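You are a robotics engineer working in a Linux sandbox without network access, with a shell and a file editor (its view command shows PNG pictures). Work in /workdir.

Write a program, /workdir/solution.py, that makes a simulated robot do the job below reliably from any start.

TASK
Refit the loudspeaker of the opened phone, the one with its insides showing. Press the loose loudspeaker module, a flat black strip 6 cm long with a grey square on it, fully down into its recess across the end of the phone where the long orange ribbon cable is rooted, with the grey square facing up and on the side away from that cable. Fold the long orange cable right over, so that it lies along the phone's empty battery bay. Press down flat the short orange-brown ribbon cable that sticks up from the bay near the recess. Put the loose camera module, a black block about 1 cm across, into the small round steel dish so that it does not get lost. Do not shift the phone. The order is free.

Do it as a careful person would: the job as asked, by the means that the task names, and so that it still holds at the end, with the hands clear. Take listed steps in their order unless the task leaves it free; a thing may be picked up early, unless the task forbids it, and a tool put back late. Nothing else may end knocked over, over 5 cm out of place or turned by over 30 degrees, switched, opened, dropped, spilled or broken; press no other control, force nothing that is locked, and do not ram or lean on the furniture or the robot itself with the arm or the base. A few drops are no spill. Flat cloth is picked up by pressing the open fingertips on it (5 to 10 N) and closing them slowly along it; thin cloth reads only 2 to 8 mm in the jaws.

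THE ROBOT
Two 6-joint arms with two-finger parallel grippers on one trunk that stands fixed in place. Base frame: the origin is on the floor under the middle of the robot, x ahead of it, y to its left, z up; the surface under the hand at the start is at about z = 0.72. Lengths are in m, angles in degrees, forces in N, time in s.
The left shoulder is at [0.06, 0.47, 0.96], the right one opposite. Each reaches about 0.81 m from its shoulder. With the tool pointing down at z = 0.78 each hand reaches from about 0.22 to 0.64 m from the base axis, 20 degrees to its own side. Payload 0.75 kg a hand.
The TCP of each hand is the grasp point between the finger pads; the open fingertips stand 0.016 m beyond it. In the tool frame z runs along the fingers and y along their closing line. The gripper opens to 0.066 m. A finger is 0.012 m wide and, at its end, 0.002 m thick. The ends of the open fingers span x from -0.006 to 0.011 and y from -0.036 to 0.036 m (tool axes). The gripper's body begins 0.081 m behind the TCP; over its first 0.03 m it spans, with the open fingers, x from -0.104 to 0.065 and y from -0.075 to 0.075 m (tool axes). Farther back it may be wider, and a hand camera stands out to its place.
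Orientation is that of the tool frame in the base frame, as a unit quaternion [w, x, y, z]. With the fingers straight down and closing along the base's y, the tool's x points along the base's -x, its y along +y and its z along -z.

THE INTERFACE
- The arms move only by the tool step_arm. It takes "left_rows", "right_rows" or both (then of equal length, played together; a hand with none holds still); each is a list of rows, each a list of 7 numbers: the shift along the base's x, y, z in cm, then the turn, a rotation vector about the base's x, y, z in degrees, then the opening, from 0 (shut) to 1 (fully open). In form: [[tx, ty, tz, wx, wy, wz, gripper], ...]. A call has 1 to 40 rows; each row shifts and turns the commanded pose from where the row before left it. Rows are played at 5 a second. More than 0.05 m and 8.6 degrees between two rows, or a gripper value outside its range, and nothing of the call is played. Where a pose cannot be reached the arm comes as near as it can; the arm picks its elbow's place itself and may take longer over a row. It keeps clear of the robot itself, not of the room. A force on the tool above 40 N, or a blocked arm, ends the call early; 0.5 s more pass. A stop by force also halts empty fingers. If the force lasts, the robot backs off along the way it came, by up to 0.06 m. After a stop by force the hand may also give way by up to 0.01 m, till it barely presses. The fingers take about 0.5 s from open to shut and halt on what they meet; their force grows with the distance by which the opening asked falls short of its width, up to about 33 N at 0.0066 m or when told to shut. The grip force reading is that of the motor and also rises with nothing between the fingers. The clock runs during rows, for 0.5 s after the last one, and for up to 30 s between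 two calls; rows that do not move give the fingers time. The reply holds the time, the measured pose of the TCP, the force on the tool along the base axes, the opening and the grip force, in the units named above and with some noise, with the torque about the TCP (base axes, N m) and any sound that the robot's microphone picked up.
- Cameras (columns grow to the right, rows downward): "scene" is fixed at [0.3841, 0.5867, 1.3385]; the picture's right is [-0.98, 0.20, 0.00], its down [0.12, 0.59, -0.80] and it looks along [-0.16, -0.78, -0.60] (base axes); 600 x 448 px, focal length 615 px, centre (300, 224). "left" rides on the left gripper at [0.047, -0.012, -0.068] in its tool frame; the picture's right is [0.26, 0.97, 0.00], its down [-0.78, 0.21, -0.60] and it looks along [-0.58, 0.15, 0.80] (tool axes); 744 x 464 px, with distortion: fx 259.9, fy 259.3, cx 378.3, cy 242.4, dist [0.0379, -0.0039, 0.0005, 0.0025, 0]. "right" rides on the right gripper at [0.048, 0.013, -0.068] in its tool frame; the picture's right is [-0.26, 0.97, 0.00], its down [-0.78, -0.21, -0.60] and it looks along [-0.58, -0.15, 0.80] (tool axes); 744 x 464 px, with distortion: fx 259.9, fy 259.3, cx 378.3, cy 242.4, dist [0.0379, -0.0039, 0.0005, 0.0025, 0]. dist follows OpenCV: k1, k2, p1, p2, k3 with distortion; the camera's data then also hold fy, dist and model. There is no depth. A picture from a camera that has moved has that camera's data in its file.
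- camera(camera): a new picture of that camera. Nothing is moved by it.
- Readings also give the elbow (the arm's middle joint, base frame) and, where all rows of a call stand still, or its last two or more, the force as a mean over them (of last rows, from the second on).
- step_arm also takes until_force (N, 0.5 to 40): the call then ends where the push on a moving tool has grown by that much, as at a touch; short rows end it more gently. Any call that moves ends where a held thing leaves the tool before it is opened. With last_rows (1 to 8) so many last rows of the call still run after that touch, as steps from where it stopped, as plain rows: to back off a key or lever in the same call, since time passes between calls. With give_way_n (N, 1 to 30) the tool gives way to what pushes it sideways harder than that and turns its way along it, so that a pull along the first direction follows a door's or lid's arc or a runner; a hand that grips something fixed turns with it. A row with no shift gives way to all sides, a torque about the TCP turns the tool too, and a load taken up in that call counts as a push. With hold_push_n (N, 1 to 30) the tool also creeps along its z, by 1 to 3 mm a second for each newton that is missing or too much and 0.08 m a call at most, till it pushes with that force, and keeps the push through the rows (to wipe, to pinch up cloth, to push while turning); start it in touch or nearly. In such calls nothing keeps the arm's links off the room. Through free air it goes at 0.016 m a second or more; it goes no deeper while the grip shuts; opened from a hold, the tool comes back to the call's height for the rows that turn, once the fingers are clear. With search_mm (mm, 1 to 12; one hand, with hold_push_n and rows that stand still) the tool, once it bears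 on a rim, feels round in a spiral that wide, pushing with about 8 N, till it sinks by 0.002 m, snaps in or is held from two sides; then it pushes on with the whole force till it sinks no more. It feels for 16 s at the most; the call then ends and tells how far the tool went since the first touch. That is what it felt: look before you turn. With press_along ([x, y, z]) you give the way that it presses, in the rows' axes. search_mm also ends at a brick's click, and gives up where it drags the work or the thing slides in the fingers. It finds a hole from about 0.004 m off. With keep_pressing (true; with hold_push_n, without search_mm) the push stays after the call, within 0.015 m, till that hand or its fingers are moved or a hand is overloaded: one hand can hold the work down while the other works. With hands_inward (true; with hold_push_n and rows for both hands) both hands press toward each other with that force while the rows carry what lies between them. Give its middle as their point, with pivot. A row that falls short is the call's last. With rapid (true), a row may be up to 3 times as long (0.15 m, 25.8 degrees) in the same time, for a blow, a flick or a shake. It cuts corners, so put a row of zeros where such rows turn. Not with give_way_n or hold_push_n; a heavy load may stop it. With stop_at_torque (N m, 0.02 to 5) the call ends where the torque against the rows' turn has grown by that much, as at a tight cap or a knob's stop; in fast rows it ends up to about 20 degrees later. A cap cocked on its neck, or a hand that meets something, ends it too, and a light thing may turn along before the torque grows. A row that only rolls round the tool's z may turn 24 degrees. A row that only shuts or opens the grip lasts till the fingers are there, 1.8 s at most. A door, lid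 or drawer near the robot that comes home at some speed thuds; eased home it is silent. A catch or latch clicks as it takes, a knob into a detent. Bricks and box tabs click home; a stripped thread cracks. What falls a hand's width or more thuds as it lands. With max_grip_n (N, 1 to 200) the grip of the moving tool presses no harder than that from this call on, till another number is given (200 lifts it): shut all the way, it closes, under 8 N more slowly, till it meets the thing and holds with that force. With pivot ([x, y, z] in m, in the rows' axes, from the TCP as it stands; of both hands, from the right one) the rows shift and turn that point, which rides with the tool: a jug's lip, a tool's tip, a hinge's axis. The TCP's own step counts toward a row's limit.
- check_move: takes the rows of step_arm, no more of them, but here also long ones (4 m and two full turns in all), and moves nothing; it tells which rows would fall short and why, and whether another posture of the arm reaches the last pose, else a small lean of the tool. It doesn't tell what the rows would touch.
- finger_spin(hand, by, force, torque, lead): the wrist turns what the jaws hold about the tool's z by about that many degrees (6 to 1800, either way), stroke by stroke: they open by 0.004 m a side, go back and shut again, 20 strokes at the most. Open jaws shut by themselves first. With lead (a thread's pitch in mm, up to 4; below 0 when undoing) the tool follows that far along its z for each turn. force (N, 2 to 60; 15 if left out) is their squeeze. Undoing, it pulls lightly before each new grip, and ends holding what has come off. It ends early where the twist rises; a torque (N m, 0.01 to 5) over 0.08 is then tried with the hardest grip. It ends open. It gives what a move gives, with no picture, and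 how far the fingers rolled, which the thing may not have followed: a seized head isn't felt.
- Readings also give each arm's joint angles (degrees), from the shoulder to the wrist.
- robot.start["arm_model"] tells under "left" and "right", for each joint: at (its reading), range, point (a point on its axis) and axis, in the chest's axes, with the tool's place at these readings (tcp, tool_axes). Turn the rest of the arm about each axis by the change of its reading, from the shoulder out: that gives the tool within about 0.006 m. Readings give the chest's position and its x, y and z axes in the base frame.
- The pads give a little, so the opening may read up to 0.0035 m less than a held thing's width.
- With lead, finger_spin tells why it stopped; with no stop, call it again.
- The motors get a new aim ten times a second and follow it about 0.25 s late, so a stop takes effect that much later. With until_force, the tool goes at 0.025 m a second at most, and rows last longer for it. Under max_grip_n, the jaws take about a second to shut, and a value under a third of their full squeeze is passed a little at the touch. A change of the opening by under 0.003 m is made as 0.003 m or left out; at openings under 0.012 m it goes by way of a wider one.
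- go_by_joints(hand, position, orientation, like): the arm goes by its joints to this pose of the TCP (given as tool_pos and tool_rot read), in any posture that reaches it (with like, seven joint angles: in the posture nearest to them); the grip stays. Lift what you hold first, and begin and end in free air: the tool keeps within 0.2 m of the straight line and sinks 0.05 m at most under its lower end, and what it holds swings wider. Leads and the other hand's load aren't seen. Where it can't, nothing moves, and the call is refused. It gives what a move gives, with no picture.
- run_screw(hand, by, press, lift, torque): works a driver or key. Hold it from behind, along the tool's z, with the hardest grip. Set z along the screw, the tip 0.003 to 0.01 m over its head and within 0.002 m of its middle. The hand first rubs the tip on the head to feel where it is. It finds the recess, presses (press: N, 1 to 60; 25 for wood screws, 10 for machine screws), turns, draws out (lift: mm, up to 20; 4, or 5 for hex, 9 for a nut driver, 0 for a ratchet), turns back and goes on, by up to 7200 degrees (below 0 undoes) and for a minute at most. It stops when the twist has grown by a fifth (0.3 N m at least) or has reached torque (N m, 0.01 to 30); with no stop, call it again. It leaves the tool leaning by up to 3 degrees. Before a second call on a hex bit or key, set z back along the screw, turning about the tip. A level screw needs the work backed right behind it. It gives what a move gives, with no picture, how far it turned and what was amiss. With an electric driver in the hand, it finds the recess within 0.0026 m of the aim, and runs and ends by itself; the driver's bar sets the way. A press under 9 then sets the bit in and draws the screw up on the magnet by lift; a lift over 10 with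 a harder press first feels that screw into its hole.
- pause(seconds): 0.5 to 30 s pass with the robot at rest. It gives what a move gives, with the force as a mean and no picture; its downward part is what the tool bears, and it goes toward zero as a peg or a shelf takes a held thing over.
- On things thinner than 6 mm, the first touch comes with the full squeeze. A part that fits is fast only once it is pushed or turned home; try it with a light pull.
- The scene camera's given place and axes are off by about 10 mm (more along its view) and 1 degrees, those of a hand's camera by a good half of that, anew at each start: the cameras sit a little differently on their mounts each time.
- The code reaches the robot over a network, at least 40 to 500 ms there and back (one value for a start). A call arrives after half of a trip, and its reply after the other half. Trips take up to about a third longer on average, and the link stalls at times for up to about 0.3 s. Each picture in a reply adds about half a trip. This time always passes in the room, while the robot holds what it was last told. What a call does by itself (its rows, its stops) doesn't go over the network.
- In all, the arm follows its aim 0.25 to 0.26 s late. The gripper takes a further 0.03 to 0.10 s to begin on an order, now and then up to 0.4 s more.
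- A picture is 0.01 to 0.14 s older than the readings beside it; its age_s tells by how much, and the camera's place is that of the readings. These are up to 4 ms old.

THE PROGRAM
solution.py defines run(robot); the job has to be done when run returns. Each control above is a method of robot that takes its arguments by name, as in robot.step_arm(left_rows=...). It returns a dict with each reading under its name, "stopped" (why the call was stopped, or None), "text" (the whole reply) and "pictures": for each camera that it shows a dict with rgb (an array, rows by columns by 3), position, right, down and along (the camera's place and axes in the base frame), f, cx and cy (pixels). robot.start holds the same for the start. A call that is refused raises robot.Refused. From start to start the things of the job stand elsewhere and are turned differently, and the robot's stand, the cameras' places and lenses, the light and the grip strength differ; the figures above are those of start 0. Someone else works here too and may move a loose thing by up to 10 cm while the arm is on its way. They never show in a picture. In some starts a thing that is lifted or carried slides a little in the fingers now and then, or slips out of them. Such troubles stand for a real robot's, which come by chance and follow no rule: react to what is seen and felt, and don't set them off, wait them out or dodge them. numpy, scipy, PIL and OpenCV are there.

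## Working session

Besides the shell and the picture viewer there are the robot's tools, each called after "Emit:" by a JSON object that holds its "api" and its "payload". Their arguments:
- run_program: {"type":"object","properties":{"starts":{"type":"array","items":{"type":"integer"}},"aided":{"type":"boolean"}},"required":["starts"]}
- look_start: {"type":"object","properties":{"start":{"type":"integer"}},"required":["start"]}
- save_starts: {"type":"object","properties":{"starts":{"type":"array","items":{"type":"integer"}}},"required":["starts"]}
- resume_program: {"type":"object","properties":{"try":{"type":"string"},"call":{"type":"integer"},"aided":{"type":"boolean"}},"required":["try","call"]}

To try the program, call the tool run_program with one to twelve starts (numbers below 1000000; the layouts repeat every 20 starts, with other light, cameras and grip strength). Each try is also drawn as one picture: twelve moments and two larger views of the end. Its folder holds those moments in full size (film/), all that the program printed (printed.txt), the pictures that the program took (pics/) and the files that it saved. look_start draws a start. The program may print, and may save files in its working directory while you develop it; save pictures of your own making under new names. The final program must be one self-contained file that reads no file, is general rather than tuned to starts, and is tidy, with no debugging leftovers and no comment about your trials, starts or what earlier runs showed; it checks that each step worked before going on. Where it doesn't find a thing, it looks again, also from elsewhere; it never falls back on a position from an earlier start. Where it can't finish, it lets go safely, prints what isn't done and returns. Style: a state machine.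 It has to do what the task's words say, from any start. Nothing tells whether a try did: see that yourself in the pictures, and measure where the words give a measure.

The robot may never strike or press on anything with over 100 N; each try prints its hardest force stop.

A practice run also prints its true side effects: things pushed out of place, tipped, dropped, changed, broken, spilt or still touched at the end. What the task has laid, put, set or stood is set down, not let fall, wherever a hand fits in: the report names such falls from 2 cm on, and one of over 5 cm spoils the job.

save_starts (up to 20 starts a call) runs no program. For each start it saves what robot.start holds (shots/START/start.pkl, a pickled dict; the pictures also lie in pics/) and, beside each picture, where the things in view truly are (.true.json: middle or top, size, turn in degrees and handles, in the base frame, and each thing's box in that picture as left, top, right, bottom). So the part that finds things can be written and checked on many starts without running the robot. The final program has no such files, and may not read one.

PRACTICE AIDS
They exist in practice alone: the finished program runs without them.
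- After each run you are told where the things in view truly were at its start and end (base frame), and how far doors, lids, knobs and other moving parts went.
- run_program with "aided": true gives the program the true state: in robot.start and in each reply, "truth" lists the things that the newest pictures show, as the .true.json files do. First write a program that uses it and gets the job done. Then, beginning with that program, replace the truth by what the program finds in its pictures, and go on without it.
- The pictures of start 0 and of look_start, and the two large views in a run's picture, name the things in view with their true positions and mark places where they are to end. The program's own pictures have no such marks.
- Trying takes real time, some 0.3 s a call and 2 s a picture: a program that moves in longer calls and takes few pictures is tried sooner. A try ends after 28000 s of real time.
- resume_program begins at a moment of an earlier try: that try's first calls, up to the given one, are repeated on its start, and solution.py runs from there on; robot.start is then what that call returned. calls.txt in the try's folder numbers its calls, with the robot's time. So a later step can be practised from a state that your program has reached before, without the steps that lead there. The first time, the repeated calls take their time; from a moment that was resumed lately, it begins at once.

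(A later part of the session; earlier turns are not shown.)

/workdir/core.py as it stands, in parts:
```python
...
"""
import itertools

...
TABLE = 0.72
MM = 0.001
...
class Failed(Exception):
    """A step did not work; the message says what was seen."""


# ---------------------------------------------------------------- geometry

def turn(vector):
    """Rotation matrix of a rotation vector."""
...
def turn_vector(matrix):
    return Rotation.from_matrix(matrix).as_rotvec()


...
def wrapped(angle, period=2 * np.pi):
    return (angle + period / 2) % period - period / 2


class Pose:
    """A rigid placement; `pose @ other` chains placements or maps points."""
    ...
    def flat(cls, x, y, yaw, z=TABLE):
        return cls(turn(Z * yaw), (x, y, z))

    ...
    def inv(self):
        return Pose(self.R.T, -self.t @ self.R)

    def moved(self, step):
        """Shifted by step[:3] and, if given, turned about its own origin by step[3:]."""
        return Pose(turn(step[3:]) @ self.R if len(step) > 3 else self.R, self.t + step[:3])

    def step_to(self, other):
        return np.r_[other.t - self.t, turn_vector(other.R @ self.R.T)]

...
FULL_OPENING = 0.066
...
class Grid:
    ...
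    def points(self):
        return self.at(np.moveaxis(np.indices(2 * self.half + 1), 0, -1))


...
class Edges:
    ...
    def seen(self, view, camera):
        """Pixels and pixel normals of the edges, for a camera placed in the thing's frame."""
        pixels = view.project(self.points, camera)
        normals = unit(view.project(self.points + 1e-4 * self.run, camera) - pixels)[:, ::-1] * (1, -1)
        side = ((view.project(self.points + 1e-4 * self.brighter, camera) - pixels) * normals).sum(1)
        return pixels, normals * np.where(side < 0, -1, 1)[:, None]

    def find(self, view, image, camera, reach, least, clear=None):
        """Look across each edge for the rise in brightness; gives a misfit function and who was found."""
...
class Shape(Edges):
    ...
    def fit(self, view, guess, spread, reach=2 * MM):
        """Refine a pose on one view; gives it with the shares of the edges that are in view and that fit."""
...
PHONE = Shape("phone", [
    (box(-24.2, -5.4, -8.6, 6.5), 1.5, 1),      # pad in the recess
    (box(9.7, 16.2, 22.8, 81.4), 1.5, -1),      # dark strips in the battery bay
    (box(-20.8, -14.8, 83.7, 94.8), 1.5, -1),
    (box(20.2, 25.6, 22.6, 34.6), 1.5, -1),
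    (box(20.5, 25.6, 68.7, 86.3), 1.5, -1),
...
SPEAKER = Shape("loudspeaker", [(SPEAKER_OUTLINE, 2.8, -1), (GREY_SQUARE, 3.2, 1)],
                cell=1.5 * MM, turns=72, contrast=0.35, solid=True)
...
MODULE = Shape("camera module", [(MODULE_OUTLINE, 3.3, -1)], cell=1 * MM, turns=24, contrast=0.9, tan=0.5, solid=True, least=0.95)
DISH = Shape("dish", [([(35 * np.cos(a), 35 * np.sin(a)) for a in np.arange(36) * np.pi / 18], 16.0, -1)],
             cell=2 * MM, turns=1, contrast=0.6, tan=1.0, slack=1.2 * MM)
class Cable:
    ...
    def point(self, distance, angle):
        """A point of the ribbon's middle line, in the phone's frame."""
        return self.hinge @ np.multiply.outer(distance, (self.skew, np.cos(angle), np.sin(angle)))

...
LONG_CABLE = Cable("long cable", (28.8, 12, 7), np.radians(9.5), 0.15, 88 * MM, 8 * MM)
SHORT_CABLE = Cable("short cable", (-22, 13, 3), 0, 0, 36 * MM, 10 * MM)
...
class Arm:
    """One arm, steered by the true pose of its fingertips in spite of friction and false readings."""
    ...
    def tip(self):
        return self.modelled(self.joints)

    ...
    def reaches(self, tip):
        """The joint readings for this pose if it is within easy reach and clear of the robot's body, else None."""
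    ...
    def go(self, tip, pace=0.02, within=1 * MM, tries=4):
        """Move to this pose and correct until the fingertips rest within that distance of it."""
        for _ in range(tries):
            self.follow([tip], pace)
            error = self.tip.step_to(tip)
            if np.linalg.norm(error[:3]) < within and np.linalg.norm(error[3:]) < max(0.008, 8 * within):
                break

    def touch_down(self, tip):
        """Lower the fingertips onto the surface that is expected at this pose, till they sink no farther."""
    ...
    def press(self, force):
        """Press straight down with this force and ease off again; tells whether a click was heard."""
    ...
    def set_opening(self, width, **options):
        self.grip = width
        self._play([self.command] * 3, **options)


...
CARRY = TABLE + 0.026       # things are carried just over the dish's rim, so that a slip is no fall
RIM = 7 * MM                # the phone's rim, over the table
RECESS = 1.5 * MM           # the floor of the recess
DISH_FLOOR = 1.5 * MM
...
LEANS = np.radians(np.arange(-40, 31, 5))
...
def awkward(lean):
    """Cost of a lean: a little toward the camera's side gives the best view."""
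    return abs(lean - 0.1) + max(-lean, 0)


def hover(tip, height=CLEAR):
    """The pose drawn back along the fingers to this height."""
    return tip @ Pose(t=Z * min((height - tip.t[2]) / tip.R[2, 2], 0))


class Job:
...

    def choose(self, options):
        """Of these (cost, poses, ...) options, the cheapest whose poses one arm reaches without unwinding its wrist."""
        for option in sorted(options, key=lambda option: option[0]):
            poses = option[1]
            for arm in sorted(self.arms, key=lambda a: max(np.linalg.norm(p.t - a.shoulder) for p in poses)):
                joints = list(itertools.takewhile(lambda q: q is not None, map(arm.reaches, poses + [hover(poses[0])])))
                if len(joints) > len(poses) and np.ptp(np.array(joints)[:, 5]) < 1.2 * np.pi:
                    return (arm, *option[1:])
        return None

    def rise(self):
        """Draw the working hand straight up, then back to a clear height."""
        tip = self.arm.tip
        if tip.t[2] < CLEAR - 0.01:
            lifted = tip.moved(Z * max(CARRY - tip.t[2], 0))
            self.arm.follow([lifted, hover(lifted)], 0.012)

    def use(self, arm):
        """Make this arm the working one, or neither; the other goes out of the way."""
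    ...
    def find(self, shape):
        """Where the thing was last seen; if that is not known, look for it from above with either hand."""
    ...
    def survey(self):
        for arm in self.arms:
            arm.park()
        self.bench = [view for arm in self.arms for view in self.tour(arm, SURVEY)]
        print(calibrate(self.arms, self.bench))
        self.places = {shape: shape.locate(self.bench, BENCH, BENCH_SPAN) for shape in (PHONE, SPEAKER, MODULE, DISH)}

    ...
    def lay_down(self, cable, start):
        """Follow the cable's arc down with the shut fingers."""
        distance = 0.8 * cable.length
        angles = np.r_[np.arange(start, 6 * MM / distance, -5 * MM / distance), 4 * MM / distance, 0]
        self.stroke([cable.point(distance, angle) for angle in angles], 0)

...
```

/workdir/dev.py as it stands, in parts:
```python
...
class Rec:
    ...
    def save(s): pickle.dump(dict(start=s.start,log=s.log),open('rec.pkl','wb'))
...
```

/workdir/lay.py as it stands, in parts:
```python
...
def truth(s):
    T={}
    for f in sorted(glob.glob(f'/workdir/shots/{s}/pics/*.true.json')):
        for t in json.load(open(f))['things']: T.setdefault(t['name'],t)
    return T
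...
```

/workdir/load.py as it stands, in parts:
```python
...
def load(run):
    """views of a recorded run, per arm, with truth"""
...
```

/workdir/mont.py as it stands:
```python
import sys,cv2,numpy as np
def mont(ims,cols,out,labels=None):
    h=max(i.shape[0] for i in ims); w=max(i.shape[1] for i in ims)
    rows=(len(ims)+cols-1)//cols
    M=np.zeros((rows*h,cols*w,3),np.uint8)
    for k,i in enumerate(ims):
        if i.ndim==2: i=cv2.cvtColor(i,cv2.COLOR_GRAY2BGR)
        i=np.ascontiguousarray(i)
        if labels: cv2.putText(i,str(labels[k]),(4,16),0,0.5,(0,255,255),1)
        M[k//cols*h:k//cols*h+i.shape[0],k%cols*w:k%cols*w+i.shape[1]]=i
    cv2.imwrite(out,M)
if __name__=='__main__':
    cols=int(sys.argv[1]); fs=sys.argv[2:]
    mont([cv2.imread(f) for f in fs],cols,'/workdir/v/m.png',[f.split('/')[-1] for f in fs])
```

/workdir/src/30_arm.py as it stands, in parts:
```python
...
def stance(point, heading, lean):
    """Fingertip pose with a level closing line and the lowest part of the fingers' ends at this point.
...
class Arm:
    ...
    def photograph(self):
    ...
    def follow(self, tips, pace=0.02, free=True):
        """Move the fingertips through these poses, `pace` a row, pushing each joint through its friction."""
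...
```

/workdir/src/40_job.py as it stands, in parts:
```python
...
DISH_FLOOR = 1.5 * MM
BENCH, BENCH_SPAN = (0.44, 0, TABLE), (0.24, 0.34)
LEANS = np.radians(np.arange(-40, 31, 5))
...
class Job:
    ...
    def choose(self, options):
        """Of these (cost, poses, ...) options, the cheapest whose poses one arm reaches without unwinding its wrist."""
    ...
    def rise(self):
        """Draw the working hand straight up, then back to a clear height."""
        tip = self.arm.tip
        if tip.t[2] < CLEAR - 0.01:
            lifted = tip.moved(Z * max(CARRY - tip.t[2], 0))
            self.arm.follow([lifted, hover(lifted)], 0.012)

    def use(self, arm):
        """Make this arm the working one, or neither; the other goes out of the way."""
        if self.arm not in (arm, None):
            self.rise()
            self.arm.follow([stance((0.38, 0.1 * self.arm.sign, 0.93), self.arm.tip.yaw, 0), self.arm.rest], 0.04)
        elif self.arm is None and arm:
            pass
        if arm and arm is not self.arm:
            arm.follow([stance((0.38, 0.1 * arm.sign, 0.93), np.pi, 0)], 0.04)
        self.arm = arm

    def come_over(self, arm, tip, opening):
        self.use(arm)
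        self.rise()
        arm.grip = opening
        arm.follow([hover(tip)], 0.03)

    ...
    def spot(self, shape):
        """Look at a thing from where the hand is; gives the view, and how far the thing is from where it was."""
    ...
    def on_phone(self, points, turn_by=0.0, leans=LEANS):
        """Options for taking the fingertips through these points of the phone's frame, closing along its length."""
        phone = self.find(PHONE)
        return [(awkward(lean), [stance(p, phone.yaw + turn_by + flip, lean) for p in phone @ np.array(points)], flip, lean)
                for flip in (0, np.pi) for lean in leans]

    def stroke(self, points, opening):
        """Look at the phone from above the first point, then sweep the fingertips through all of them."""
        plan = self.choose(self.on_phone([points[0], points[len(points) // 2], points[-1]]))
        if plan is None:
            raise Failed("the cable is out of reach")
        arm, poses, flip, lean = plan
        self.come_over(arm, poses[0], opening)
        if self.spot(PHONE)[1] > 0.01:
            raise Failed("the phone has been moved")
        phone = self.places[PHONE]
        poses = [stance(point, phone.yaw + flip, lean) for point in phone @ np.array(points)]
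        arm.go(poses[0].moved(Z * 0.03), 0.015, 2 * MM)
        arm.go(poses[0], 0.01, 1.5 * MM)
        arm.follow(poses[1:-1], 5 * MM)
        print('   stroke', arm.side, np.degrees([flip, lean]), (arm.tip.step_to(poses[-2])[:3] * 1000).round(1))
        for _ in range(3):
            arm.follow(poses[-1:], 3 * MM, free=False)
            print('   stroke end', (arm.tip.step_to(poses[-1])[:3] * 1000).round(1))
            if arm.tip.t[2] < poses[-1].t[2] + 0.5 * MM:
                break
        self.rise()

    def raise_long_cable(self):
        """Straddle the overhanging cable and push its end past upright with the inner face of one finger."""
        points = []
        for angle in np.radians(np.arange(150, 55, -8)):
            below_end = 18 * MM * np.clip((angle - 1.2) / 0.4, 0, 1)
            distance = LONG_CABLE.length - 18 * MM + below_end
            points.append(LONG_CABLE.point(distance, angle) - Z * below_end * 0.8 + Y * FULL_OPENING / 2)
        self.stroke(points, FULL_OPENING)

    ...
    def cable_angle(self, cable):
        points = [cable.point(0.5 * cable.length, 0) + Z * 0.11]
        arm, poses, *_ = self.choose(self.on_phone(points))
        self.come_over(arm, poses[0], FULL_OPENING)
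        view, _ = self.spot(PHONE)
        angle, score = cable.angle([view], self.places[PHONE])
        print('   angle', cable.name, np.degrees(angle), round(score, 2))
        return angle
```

View /workdir/runs/010_start1/pics/041_right.png

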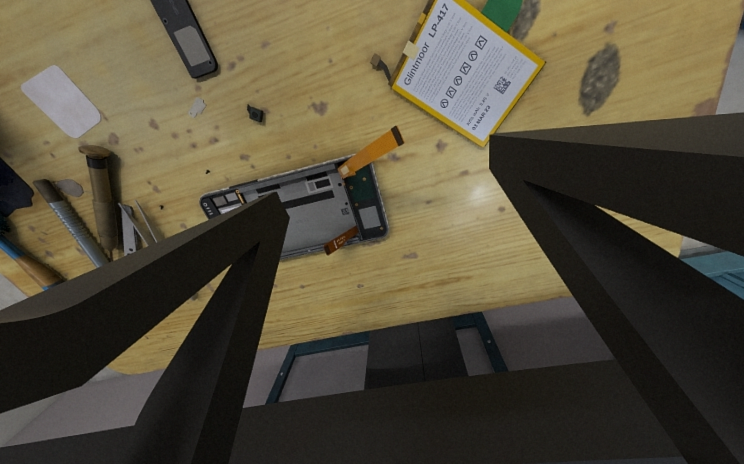

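View /workdir/runs/010_start1/film.png

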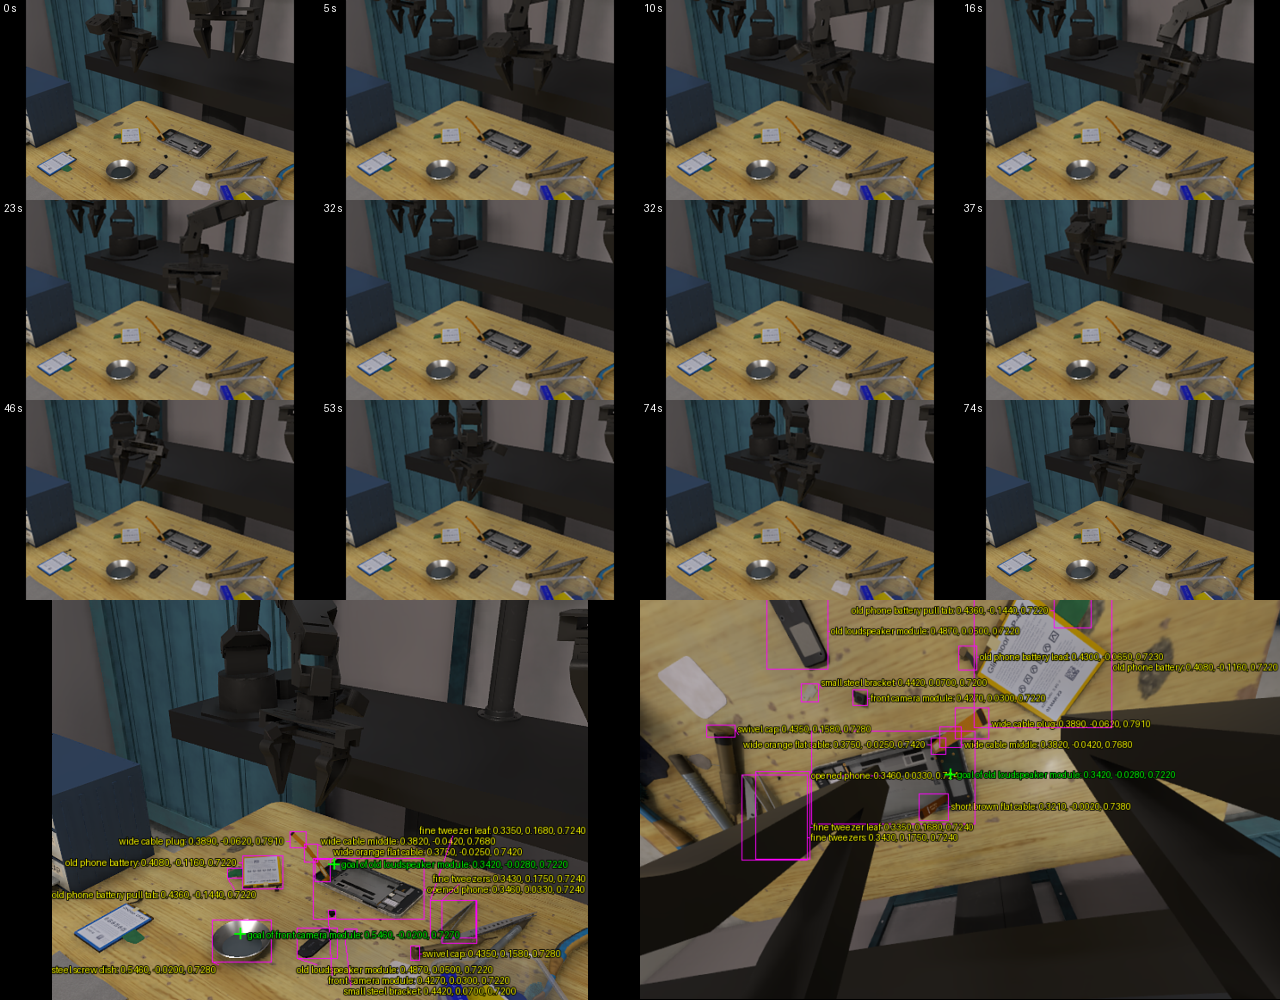

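```bash
cd /workdir && python3 - <<'EOF'
import re
p='src/40_job.py'; s=open(p).read()
old=s[s.index("    def stroke(self, points, opening):"):s.index("    def raise_long_cable(self):")]
new='''    def stroke(self, points, opening):
        """Look at the phone, then sweep the fingertips through these points of its frame."""
        plan = self.choose(self.on_phone([OVER_PHONE, points[0], points[len(points) // 2], points[-1]]))
        if plan is None:
            raise Failed("the cable is out of reach")
        arm, poses, flip, lean = plan
        self.come_over(arm, poses[0], FULL_OPENING)
        if self.spot(PHONE)[1] > 0.01:
            raise Failed("the phone has been moved")
        phone = self.places[PHONE]
        poses = [stance(point, phone.yaw + flip, lean) for point in phone @ np.array(points)]
        self.come_over(arm, poses[0], opening)
        arm.go(poses[0].moved(Z * 0.02), 0.015, 2 * MM)
        arm.go(poses[0], 0.01, 1.5 * MM)
        arm.follow(poses[1:-1], 5 * MM)
        print('   stroke', arm.side, np.degrees([flip, lean]), (arm.tip.step_to(poses[-2])[:3] * 1000).round(1))
        for _ in range(3):
            arm.follow(poses[-1:], 3 * MM, free=False)
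            print('   stroke end', (arm.tip.step_to(poses[-1])[:3] * 1000).round(1))
            if arm.tip.t[2] < poses[-1].t[2] + 0.5 * MM:
                break
        arm.photograph()
        self.rise()

'''
s=s.replace(old,new)
s=s.replace("BENCH, BENCH_SPAN","OVER_PHONE = (0, 0.055, 0.03)\nBENCH, BENCH_SPAN",1)
s=s.replace("points = [cable.point(0.5 * cable.length, 0) + Z * 0.11]","points = [OVER_PHONE]")
s=s.replace("        elif self.arm is None and arm:\n            pass\n","")
open(p,'w').write(s)
EOF
python3 build.py; cat build.py
```

```text
import glob
s='\n'.join(open(f).read().rstrip('\n')+'\n' for f in sorted(glob.glob('/workdir/src/*.py')))
open('/workdir/core.py','w').write(s)
```

Emit:
{"api": "run_program", "payload": {"starts": [1], "aided": true}}

```text
start 1: the program ran to its end; ended at 161 s after 72 calls; force stops 0; side effects: none; picture: runs/011_start1/film.png
truly, at the start (base frame, m): old loudspeaker module middle [0.487, 0.05, 0.722], turned -90.0 degrees; phone speaker seat top [0.342, -0.028, 0.722], turned -92.0 degrees; wide orange flat cable middle [0.375, -0.025, 0.742], turned to 60.0 degrees (shut 0.0, open 180.0); short brown flat cable middle [0.321, -0.002, 0.738], turned to 52.0 degrees (shut 0.0, open 100.0); front camera module middle [0.427, 0.03, 0.722], turned -126.0 degrees; steel screw dish middle [0.546, -0.02, 0.728], turned 23.0 degrees; wide cable plug middle [0.389, -0.062, 0.791], turned to -11.0 degrees (shut -25.0, open 1.0); wide cable middle middle [0.382, -0.042, 0.768], turned to -7.1 degrees (shut -25.0, open 1.0); old phone battery middle [0.408, -0.116, 0.722], turned -136.0 degrees; old phone battery pull tab middle [0.436, -0.144, 0.722], turned to -9.0 degrees (shut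 -9.0, open 180.0); old phone battery lead middle [0.43, -0.065, 0.723], turned to -0.1 degrees (shut -10.0, open 170.0); fine tweezer leaf middle [0.335, 0.168, 0.724], turned to 8.2 degrees (shut 0.0, open 8.0); fine tweezers middle [0.343, 0.175, 0.724], turned 1.0 degrees; opened phone middle [0.346, 0.033, 0.724], turned -92.0 degrees; new phone battery lead middle [0.567, -0.201, 0.723], turned to -0.1 degrees (shut -10.0, open 170.0); precision screwdriver middle [0.389, 0.194, 0.726], turned -37.0 degrees
truly, at the end (base frame, m): old loudspeaker module middle [0.487, 0.05, 0.722], turned -90.0 degrees; phone speaker seat top [0.341, -0.027, 0.722], turned -92.0 degrees; wide orange flat cable middle [0.371, 0.002, 0.727], turned to 180.0 degrees (shut 0.0, open 180.0); short brown flat cable middle [0.321, 0.006, 0.723], turned to -0.0 degrees (shut 0.0, open 100.0); front camera module middle [0.427, 0.03, 0.722], turned -126.0 degrees; steel screw dish middle [0.546, -0.02, 0.728], turned 23.0 degrees; small parts cabinet middle [0.545, -0.42, 0.798], turned 90.0 degrees; old blue toothbrush middle [0.347, 0.304, 0.727], turned -90.0 degrees; brackets drawer middle [0.549, -0.333, 0.788], slid to 0.0 (shut 0.0, open 0.105); navy tin lid middle [0.449, 0.283, 0.736], turned -90.0 degrees; ribbed pry tool middle [0.351, 0.235, 0.724], turned 171.0 degrees; solder paste box middle [0.478, 0.263, 0.738], turned -115.0 degrees; black pry card middle [0.439, 0.283, 0.72], turned -90.0 degrees; perforated tweezer leaf middle [0.341, 0.207, 0.726], turned to 1.7 degrees (shut 0.0, open 2.0); clear parts tub middle [0.51, 0.298, 0.75], turned -46.0 degrees; blue flux box middle [0.511, 0.244, 0.75], turned -46.0 degrees
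truly, parts that move: wide orange flat cable turns from 0 (shut) to 180 (open) degrees: 60 at the start, 60 to 180 on the way, 180 at the end; short brown flat cable turns from 0 (shut) to 100 (open) degrees: 52 at the start, -0 to 52 on the way, -0 at the end; wide cable plug turns from -25 (shut) to 1 (open) degrees: -11 at the start, -11 to -3.3 on the way, -3.3 at the end; wide cable middle turns from -25 (shut) to 1 (open) degrees: -7.1 at the start, -7.1 to 1 on the way, 1 at the end; old phone battery pull tab turns from -9 (shut) to 180 (open) degrees: -9 at the start, -9 to -9 on the way, -9 at the end; old phone battery lead turns from -10 (shut) to 170 (open) degrees: -0.1 at the start, -0.1 to -0.1 on the way, -0.1 at the end; fine tweezer leaf turns from 0 (shut) to 8 (open) degrees: 8.2 at the start, 8.2 to 8.2 on the way, 8.2 at the end; new phone battery lead turns from -10 (shut) to 170 (open) degrees: -0.1 at the start, -0.1 to -0.1 on the way, -0.1 at the end
   [call 1 truth] spk=(0.487, 0.05, 0.722, -90.0, 0) seat=(0.342, -0.028, 0.722, -92.0, None) root=60.0 short=52.0 mod=(0.427, 0.03, 0.722, -126.0, 0) dish=(0.546, -0.02, 0.728, 23.0, 0) plug=-11.0 mid=-7.1
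(np.float64(0.22385658571416767), [128, 136, 163, 159, 179, 160])
{'phone': array([ 0.342, -0.025,  0.719]), 'loudspeaker': array([0.487, 0.052, 0.72 ]), 'camera module': array([0.426, 0.031, 0.72 ]), 'dish': array([ 0.545, -0.018,  0.72 ])}
[(np.float64(2.181661564992912), np.float32(0.6306141)), (np.float64(0.9424777960769379), np.float32(0.59975004))]
   spot phone [342.1 -25.9 719.4] -1.4 1.0 0.99
   [call 37 truth] root=111.2 plug=-7.3 mid=1.0
   stroke right [0. 5.] [ 0.4 -1.1 -1.3]
   [call 38 truth] root=119.6 short=51.9 plug=-7.2
   stroke end [0.2 1.3 6.2]
   [call 40 truth] root=121.3 plug=-7.1
   spot phone [342.1 -25.7 719.6] -1.4 1.0 0.99
   angle long cable 59.00000000000001 0.94
   spot phone [342.2 -25.5 719.6] -1.4 1.0 1.0
   [call 51 truth] root=176.0 plug=-6.6
   stroke left [0. 5.] [-1.1  1.4 -2.5]
   [call 52 truth] root=180.0 plug=-3.3
   stroke end [-0.2  0.6 -1. ]
   stroke end [-0.2  0.6 -1.1]
   stroke end [-0.2  0.6 -1.1]
   [call 56 truth] seat=(0.341, -0.028, 0.722, -92.0, None)
   spot phone [342.  -25.3 719.6] -1.4 1.0 0.94
   angle long cable -4.0 1.0
   spot phone [341.8 -24.9 719.6] -1.4 1.0 0.94
   [call 64 truth] short=4.8
   stroke left [0. 5.] [ 0.1 -0.8  0.3]
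   [call 65 truth] short=-0.0
   stroke end [-0.3  1.4 -0.8]
   stroke end [-0.1  0.3 -2. ]
   stroke end [ 0.1  1.2 -1. ]
   [call 69 truth] seat=(0.341, -0.027, 0.722, -92.0, None)
   spot phone [342.  -24.8 719.7] -1.4 1.0 0.95
   angle short cable 4.0 0.49
```

```bash
cd /workdir; ls runs/011_start1/pics/*.png | tail -9; python3 mont.py 2 $(ls runs/011_start1/pics/*.png | tail -6)
```

```text
runs/011_start1/pics/041_right.png
runs/011_start1/pics/050_right.png
runs/011_start1/pics/059_left.png
runs/011_start1/pics/061_left.png
runs/011_start1/pics/071_left.png
runs/011_start1/pics/075_left.png
runs/011_start1/pics/077_left.png
runs/011_start1/pics/086_left.png
runs/011_start1/pics/090_left.png
```

View /workdir/v/m.png

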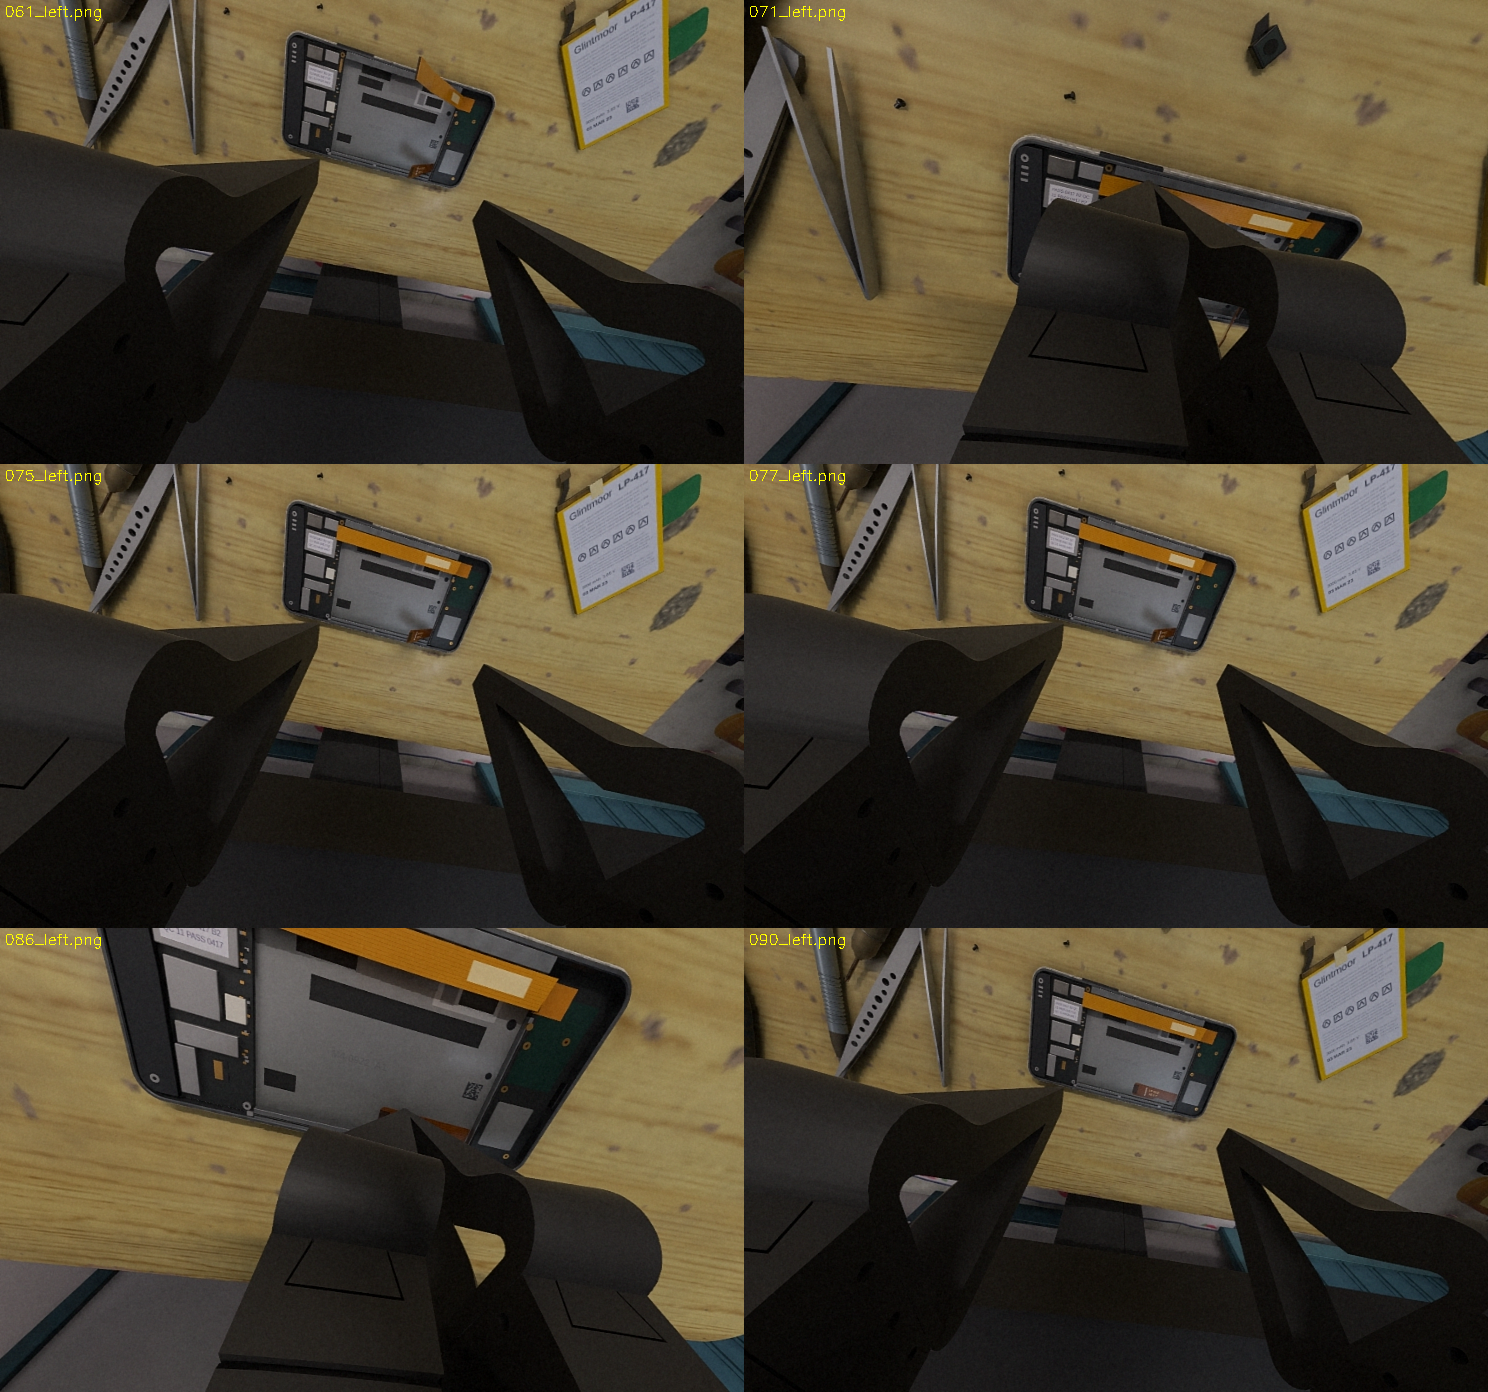

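```bash
cd /workdir && cat lay.py && cat > t13.py <<'EOF'
import pickle,sys,time
from core import *
from lay import truth
class R: pass
def arms_of(s):
    r=R(); r.start=pickle.load(open(f'shots/{s}/start.pkl','rb')); return [Arm(r,'left'),Arm(r,'right')]
arms=arms_of(0)
print([a.shoulder for a in arms])
for s in range(20):
    T=truth(s)
    def g(n):
        t=T[n]; return np.array((t.get('centre') or t['top'])[:2]), t.get('yaw')
    print(s,*[f"{k} {g(n)[0]} {g(n)[1]}" for k,n in (('seat','phone speaker seat'),('spk','old loudspeaker module'),('mod','front camera module'),('dish','steel screw dish'))])
EOF
python3 t13.py
```

```text
import json,glob
def truth(s):
    T={}
    for f in sorted(glob.glob(f'/workdir/shots/{s}/pics/*.true.json')):
        for t in json.load(open(f))['things']: T.setdefault(t['name'],t)
    return T
if __name__=='__main__':
  names=set()
  for s in range(20):
    T=truth(s); names|=set(T)
    g=lambda n:(T[n]['centre'][:2],T[n].get('yaw')) if n in T else None
    print(s,'ph',g('opened phone'),'spk',g('old loudspeaker module'),'mod',g('front camera module'),'dish',g('steel screw dish')[0],'bat',g('old phone battery'))
  print(names)
[array([0.06  , 0.47  , 0.9599]), array([ 0.06  , -0.47  ,  0.9599])]
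0 seat [ 0.292 -0.028] -92.0 spk [0.437 0.05 ] -90.0 mod [0.499 0.002] -49.0 dish [ 0.471 -0.061] -14.0
1 seat [ 0.342 -0.028] -92.0 spk [0.487 0.05 ] -90.0 mod [0.427 0.03 ] -126.0 dish [ 0.546 -0.02 ] 23.0
2 seat [0.392 0.022] -92.0 spk [0.537 0.1  ] -90.0 mod [0.556 0.136] 135.0 dish [ 0.544 -0.03 ] 0.0
3 seat [ 0.342 -0.128] -92.0 spk [ 0.487 -0.05 ] -90.0 mod [ 0.532 -0.003] -30.0 dish [ 0.523 -0.245] -177.0
4 seat [0.292 0.072] -92.0 spk [0.437 0.15 ] -90.0 mod [0.432 0.029] -114.0 dish [0.505 0.014] 37.0
5 seat [ 0.292 -0.028] -92.0 spk [0.437 0.05 ] -90.0 mod [0.498 0.033] -122.0 dish [ 0.518 -0.062] 79.0
6 seat [ 0.292 -0.028] -92.0 spk [0.437 0.05 ] -90.0 mod [ 0.481 -0.086] -17.0 dish [0.532 0.048] 58.0
7 seat [ 0.342 -0.028] -92.0 spk [0.487 0.05 ] -90.0 mod [0.415 0.019] 119.0 dish [ 0.524 -0.124] 141.0
8 seat [0.292 0.072] -92.0 spk [0.437 0.15 ] -90.0 mod [0.37  0.223] -48.0 dish [0.512 0.058] 149.0
9 seat [0.342 0.072] -92.0 spk [0.487 0.15 ] -90.0 mod [0.505 0.085] 143.0 dish [0.546 0.026] 25.0
10 seat [ 0.342 -0.078] -92.0 spk [0.487 0.   ] -90.0 mod [0.463 0.077] -9.0 dish [ 0.527 -0.136] -83.0
11 seat [ 0.342 -0.078] -92.0 spk [0.487 0.   ] -90.0 mod [0.473 0.073] 47.0 dish [ 0.589 -0.099] 161.0
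12 seat [0.292 0.022] -92.0 spk [0.437 0.1  ] -90.0 mod [0.405 0.081] 10.0 dish [ 0.466 -0.075] -178.0
13 seat [ 0.292 -0.028] -92.0 spk [0.437 0.05 ] -90.0 mod [ 0.471 -0.079] 130.0 dish [ 0.556 -0.092] -10.0
14 seat [ 0.292 -0.128] -92.0 spk [ 0.437 -0.05 ] -90.0 mod [0.47  0.001] 80.0 dish [ 0.54  -0.061] 108.0
15 seat [ 0.342 -0.028] -92.0 spk [0.487 0.05 ] -90.0 mod [0.544 0.063] 142.0 dish [ 0.57  -0.016] -16.0
16 seat [ 0.292 -0.078] -92.0 spk [0.437 0.   ] -90.0 mod [ 0.45  -0.117] -178.0 dish [ 0.536 -0.136] -135.0
17 seat [ 0.292 -0.028] -92.0 spk [0.437 0.05 ] -90.0 mod [0.446 0.028] 100.0 dish [ 0.472 -0.133] 5.0
18 seat [0.342 0.022] -92.0 spk [0.487 0.1  ] -90.0 mod [ 0.472 -0.075] 90.0 dish [ 0.568 -0.048] 10.0
19 seat [ 0.392 -0.128] -92.0 spk [ 0.537 -0.05 ] -90.0 mod [ 0.522 -0.015] -98.0 dish [ 0.549 -0.111] 103.0
```

```bash
cd /workdir && cat > t14.py <<'EOF'
import pickle,sys,time
from core import *
from lay import truth
class R: pass
def arms_of(s):
    r=R(); r.start=pickle.load(open(f'shots/{s}/start.pkl','rb')); return [Arm(r,'left'),Arm(r,'right')]
arms=arms_of(0)
rng=np.random.default_rng(0)
LE=np.radians(np.arange(-45,41,5))
def ok(arm,p): 
    q=arm.reaches(p)
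    return q if q is not None and arm.reaches(hover(p)) is not None else None
t0=time.time()
for s in range(20):
    T=truth(s)
    def g(n):
        t=T[n]; return np.r_[(t.get('centre') or t['top'])[:2],TABLE]
    seat,spk=g('phone speaker seat')+Z*0.008,g('old loudspeaker module')
    for arm in arms: arm.offsets[3:6]=np.radians(rng.normal(0,3,3))
    seatq={(a,f,l):ok(a,stance(seat,np.radians(-2)+f,l)) for a in arms for f in (0,np.pi) for l in LE}
    def plans(p,yaw):
        out=[]
        for (a,f,l),q in seatq.items():
            if q is None: continue
            q2=ok(a,stance(p,yaw+f,l))
            if q2 is not None and abs(q2[5]-q[5])<1.2*np.pi: out.append((a.side[0],int(f>0),int(round(np.degrees(l)))))
        return out
    P=plans(spk,0)
    summ={}
    for a,f,l in P: summ.setdefault(a+'FD'[f],[]).append(l)
    n=0
    for k in range(6):
        a=rng.uniform(0,2*np.pi); d=rng.uniform(0.04,0.1)
        n+=bool(plans(spk+d*np.array([np.cos(a),np.sin(a),0]),rng.uniform(-.5,.5)))
    print(s,seat[:2],{k:(min(v),max(v)) for k,v in summ.items()},n,'/6')
print(time.time()-t0)
EOF
python3 t14.py
```

```text
0 [ 0.292 -0.028] {'lF': (-5, -5), 'lD': (-10, 5)} 4 /6
1 [ 0.342 -0.028] {'lF': (5, 15), 'lD': (-25, -10)} 5 /6
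2 [0.392 0.022] {'lF': (10, 30), 'lD': (-35, -10)} 6 /6
3 [ 0.342 -0.128] {'rF': (5, 10), 'rD': (-20, -10)} 5 /6
4 [0.292 0.072] {'lF': (-20, -5), 'lD': (-10, 20)} 6 /6
5 [ 0.292 -0.028] {'lF': (-5, -5), 'lD': (-10, 5)} 6 /6
6 [ 0.292 -0.028] {'lF': (-5, -5), 'lD': (-10, 5)} 4 /6
7 [ 0.342 -0.028] {'lF': (5, 10), 'lD': (-20, -10)} 6 /6
8 [0.292 0.072] {'lF': (-20, -5), 'lD': (-10, 20)} 6 /6
9 [0.342 0.072] {'lF': (-10, 10), 'lD': (-20, 10)} 6 /6
10 [ 0.342 -0.078] {} 2 /6
11 [ 0.342 -0.078] {} 2 /6
12 [0.292 0.022] {'lF': (-15, -5), 'lD': (-10, 15)} 5 /6
13 [ 0.292 -0.028] {'lF': (-5, -5), 'lD': (-10, 5)} 5 /6
14 [ 0.292 -0.128] {'rF': (-5, -5), 'rD': (-10, 5)} 5 /6
15 [ 0.342 -0.028] {'lF': (5, 15), 'lD': (-25, -10)} 5 /6
16 [ 0.292 -0.078] {'lD': (-10, -10)} 5 /6
17 [ 0.292 -0.028] {'lF': (-5, -5), 'lD': (-10, 5)} 5 /6
18 [0.342 0.022] {'lF': (-5, 15), 'lD': (-25, 5)} 6 /6
19 [ 0.392 -0.128] {'rF': (25, 30), 'rD': (-35, -25)} 3 /6
8.271461486816406
```

```bash
cd /workdir && sed -i 's/for f in (0,np.pi) for l in LE/for f in (np.pi\/2,-np.pi\/2) for l in LE/' t14.py && python3 t14.py
```

```text
0 [ 0.292 -0.028] {'lD': (-40, 5), 'lF': (-5, 30), 'rD': (25, 30), 'rF': (-40, -25)} 6 /6
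1 [ 0.342 -0.028] {'lD': (-40, -10), 'lF': (5, 30)} 6 /6
2 [0.392 0.022] {'lD': (-40, -10), 'lF': (10, 30)} 5 /6
3 [ 0.342 -0.128] {'rD': (5, 30), 'rF': (-40, -10)} 4 /6
4 [0.292 0.072] {'lD': (-40, 20), 'lF': (-25, 30)} 6 /6
5 [ 0.292 -0.028] {'lD': (-40, 5), 'lF': (-5, 30), 'rD': (25, 30), 'rF': (-40, -25)} 6 /6
6 [ 0.292 -0.028] {'lD': (-40, 5), 'lF': (-5, 30), 'rD': (25, 30), 'rF': (-40, -25)} 6 /6
7 [ 0.342 -0.028] {'lD': (-40, -10), 'lF': (5, 30)} 6 /6
8 [0.292 0.072] {'lD': (-40, 20), 'lF': (-25, 30)} 6 /6
9 [0.342 0.072] {'lD': (-40, 15), 'lF': (-15, 30)} 6 /6
10 [ 0.342 -0.078] {'lD': (-40, -25), 'lF': (25, 30), 'rD': (25, 30), 'rF': (-40, -25)} 5 /6
11 [ 0.342 -0.078] {'lD': (-40, -25), 'lF': (25, 30), 'rD': (25, 30), 'rF': (-40, -25)} 4 /6
12 [0.292 0.022] {'lD': (-40, 15), 'lF': (-15, 30)} 6 /6
13 [ 0.292 -0.028] {'lD': (-40, 5), 'lF': (-5, 30), 'rD': (25, 30), 'rF': (-40, -25)} 6 /6
14 [ 0.292 -0.128] {'lD': (-40, -25), 'lF': (25, 30), 'rD': (-5, 30), 'rF': (-40, 5)} 6 /6
15 [ 0.342 -0.028] {'lD': (-40, -10), 'lF': (5, 30)} 6 /6
16 [ 0.292 -0.078] {'lD': (-40, -10), 'lF': (5, 30), 'rD': (5, 30), 'rF': (-40, -10)} 6 /6
17 [ 0.292 -0.028] {'lD': (-40, 5), 'lF': (-5, 30), 'rD': (25, 30), 'rF': (-40, -25)} 6 /6
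18 [0.342 0.022] {'lD': (-40, 5), 'lF': (-5, 30)} 6 /6
19 [ 0.392 -0.128] {'rD': (25, 30), 'rF': (-40, -30)} 2 /6
13.49739670753479
```

```bash
cd /workdir && python3 - <<'EOF'
p='src/40_job.py'; s=open(p).read()
old=s[s.index("    def choose(self, options):"):s.index("    def rise(self):")]
new='''    def choose(self, options):
        """Of these (cost, poses, ...) options, the cheapest whose poses one arm reaches without unwinding its wrist."""
        reaches = functools.cache(lambda arm, pose: arm.reaches(pose) if arm.reaches(hover(pose)) is not None else None)
        for option in sorted(options, key=lambda option: option[0]):
            poses = option[1]
            for arm in sorted(self.arms, key=lambda a: max(np.linalg.norm(p.t - a.shoulder) for p in poses)):
                joints = list(itertools.takewhile(lambda q: q is not None, (reaches(arm, pose) for pose in poses)))
                if len(joints) == len(poses) and np.ptp(np.array(joints)[:, 5]) < 1.2 * np.pi:
                    return (arm, *option[1:])
        return None

'''
s=s.replace(old,new)
s+='''
    # -- loose things

    def confirm(self, shape):
        """Look again, and make sure that the thing lies where the move was planned for."""
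        was = self.places[shape]
        view, shift = self.spot(shape)
        if shift > 0.01 or (shape is not DISH and abs(wrapped(self.places[shape].yaw - was.yaw, np.pi / 2)) > 0.2):
            raise Moved(f"the {shape.name} has been moved")
        return view

    def pick(self, shape, arm, side, lean, width, opening):
        """Grip a thing that lies on the table and lift it a little; gives its pose in the fingertip frame."""
        def grasp():
            place = self.places[shape]
            return stance((*place.t[:2], TABLE), place.yaw + side, lean)

        self.come_over(arm, grasp(), opening)
        self.confirm(shape)
        arm.go(hover(grasp(), TABLE + 0.03), 0.015, 2 * MM)
        self.confirm(shape)
        arm.go(grasp().moved(Z * 7 * MM), 0.008, 0.8 * MM)
        arm.touch_down(grasp())
        print('   down', arm.side, np.degrees([side, lean]), (arm.tip.step_to(grasp())[:3] * 1000).round(1))
        arm.photograph()
        arm.set_opening(0, max_grip_n=GRIP)
        print('   gripped', arm.opening, arm.reply[arm.side + '_grip_force'], (arm.tip.step_to(grasp())[:3] * 1000).round(1))
        if abs(arm.opening - width) > 4 * MM:
            raise Failed(f"the fingers closed to {arm.opening / MM:.0f} mm on the {shape.name}")
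        place = self.places[shape]
        held = grasp().inv() @ Pose.flat(*place.t[:2], place.yaw)
        arm.follow([arm.tip.moved(Z * (CARRY - TABLE))], 6 * MM)
        print('   lifted', arm.opening)
        return held

    def move_module(self):
        module, dish = self.find(MODULE), self.find(DISH)
        picks = [(awkward(lean) + 0.5 * (k % 2), stance((*module.t[:2], TABLE), module.yaw + k * np.pi / 2, lean), k * np.pi / 2, lean)
                 for k in range(4) for lean in LEANS]
        drops = [(stance((*dish.t[:2], TABLE), heading, lean), heading, lean)
                 for heading in np.radians(np.arange(0, 360, 30)) for lean in LEANS]
        plan = self.choose([(cost + 3 * abs(lean - drop_lean) + 0.05 * abs(wrapped(heading - pick.yaw)), [pick, drop], side, lean, heading, drop_lean)
                            for cost, pick, side, lean in picks for drop, heading, drop_lean in drops if abs(lean - drop_lean) < 0.4])
        if plan is None:
            raise Failed("the camera module is out of reach")
        arm, _, side, lean, heading, drop_lean = plan
        self.pick(MODULE, arm, side, lean, 7.8 * MM, 20 * MM)
        arm.photograph()
        arm.follow([stance((*dish.t[:2], CARRY + 0.01), heading, drop_lean)], 0.012)
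        self.spot(DISH)
        dish = self.places[DISH]
        drop = stance((*dish.t[:2], TABLE + DISH_FLOOR), heading, drop_lean)
        arm.go(drop.moved(Z * 0.02), 0.01, 2 * MM)
        arm.follow([drop.moved(Z * 2 * MM)], 4 * MM)
        print('   drop', np.degrees([heading, drop_lean]), (arm.tip.step_to(drop)[:3] * 1000).round(1), arm.opening)
        arm.set_opening(18 * MM)
        arm.photograph()
        arm.follow([drop.moved(Z * 0.03)], 8 * MM)
        arm.photograph()
        self.come_over(arm, drop, FULL_OPENING)
        self.spot(DISH)

    def in_hand(self, held):
        """The loudspeaker's pose in the fingertip frame, measured anew."""
        view = self.arm.photograph()
        pose, visible, agreeing = SPEAKER.fit(view, self.arm.tip @ held, HELD)
        print('   in hand', (held.inv() @ self.arm.tip.inv() @ pose).t.round(4) * 1000, np.degrees(turn_vector((held.inv() @ self.arm.tip.inv() @ pose).R)).round(1), round(visible, 2), round(agreeing, 2))
        return view, self.arm.tip.inv() @ pose

    def fit_speaker(self, sides=(1, 3)):
        speaker, phone = self.find(SPEAKER), self.find(PHONE)
        plan = self.choose([(awkward(lean), [stance((*speaker.t[:2], TABLE), speaker.yaw + k * np.pi / 2, lean),
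                                             stance(phone @ (Z * RIM), phone.yaw + k * np.pi / 2, lean)], k, lean)
                            for k in sides for lean in LEANS])
        if plan is None:
            raise Failed("the loudspeaker is out of reach")
        arm, poses, k, lean = plan
        width = (21 * MM, 59.6 * MM)[k % 2]
        held = self.pick(SPEAKER, arm, k * np.pi / 2, lean, width, min(width + 0.01, FULL_OPENING))
        _, held = self.in_hand(held)

        def seat(height):
            phone = self.places[PHONE]
            return Pose.flat(*phone.t[:2], phone.yaw, phone.t[2] + height) @ held.inv()

        arm.go(seat(CARRY - TABLE), 0.012, 3 * MM)
        self.spot(PHONE)
        _, held = self.in_hand(held)
        arm.go(seat(RIM + 5 * MM), 0.006, 0.6 * MM, 6)
        self.spot(PHONE)
        _, held = self.in_hand(held)
        arm.go(seat(RIM + 1.3 * MM), 0.003, 0.5 * MM, 6)
        print('   release', (arm.tip.step_to(seat(RIM + 1.3 * MM))[:3] * 1000).round(1), np.degrees(arm.tip.step_to(seat(0))[3:]).round(2))
        self.spot(PHONE)
        _, held = self.in_hand(held)
        arm.set_opening(min(width + 0.006, FULL_OPENING))
        arm.photograph()
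        self.rise()
        self.spot(PHONE)

    def press_speaker(self):
        plan = self.choose([(abs(lean), *rest, lean) for _, *rest, lean in self.on_phone([OVER_PHONE, Z * RIM])])
        arm, poses, flip, lean = plan
        self.come_over(arm, poses[0], FULL_OPENING)
        self.spot(PHONE)
        phone = self.places[PHONE]
        top = stance(phone @ (Z * (RECESS + 3 * MM)), phone.yaw + flip, lean)
        self.come_over(arm, top, 0)
        arm.go(top.moved(Z * 0.012), 0.015, 1.5 * MM)
        arm.touch_down(top)
        print('   on top', (arm.tip.step_to(top)[:3] * 1000).round(1))
        for force in (10, 18, 26):
            if arm.press(force):
                break
        print('   pressed', (arm.tip.step_to(top)[:3] * 1000).round(1))
        self.come_over(arm, poses[0], FULL_OPENING)
        self.spot(PHONE)
'''
s=s.replace("OVER_PHONE = (","GRIP = 20                   # newtons\nHELD = [1.5 * MM] * 3 + [0.04] * 3\nOVER_PHONE = (",1)
open(p,'w').write(s)
p='src/10_geometry.py'; s=open(p).read()
s=s.replace("import itertools","import functools\nimport itertools")
s=s.replace('''    """A step did not work; the message says what was seen."""
''','''    """A step did not work; the message says what was seen."""


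class Moved(Failed):
    """A thing is no longer where a move was planned for."""
''')
open(p,'w').write(s)
EOF
python3 build.py; cat > solution.py <<'EOF'
import sys,time; sys.path.insert(0,'/workdir')
from core import *
from dev import *
def run(robot):
    R=Rec(robot)
    try: body(R)
    finally: R.save()
def body(robot):
    J=Job(robot); J.survey()
    J.raise_long_cable()
    J.lay_down(LONG_CABLE,np.radians(100))
    J.lay_down(SHORT_CABLE,np.radians(80))
    J.move_module()
    J.fit_speaker()
    J.press_speaker()
    J.use(None)
EOF
```

```text
(no output)
```

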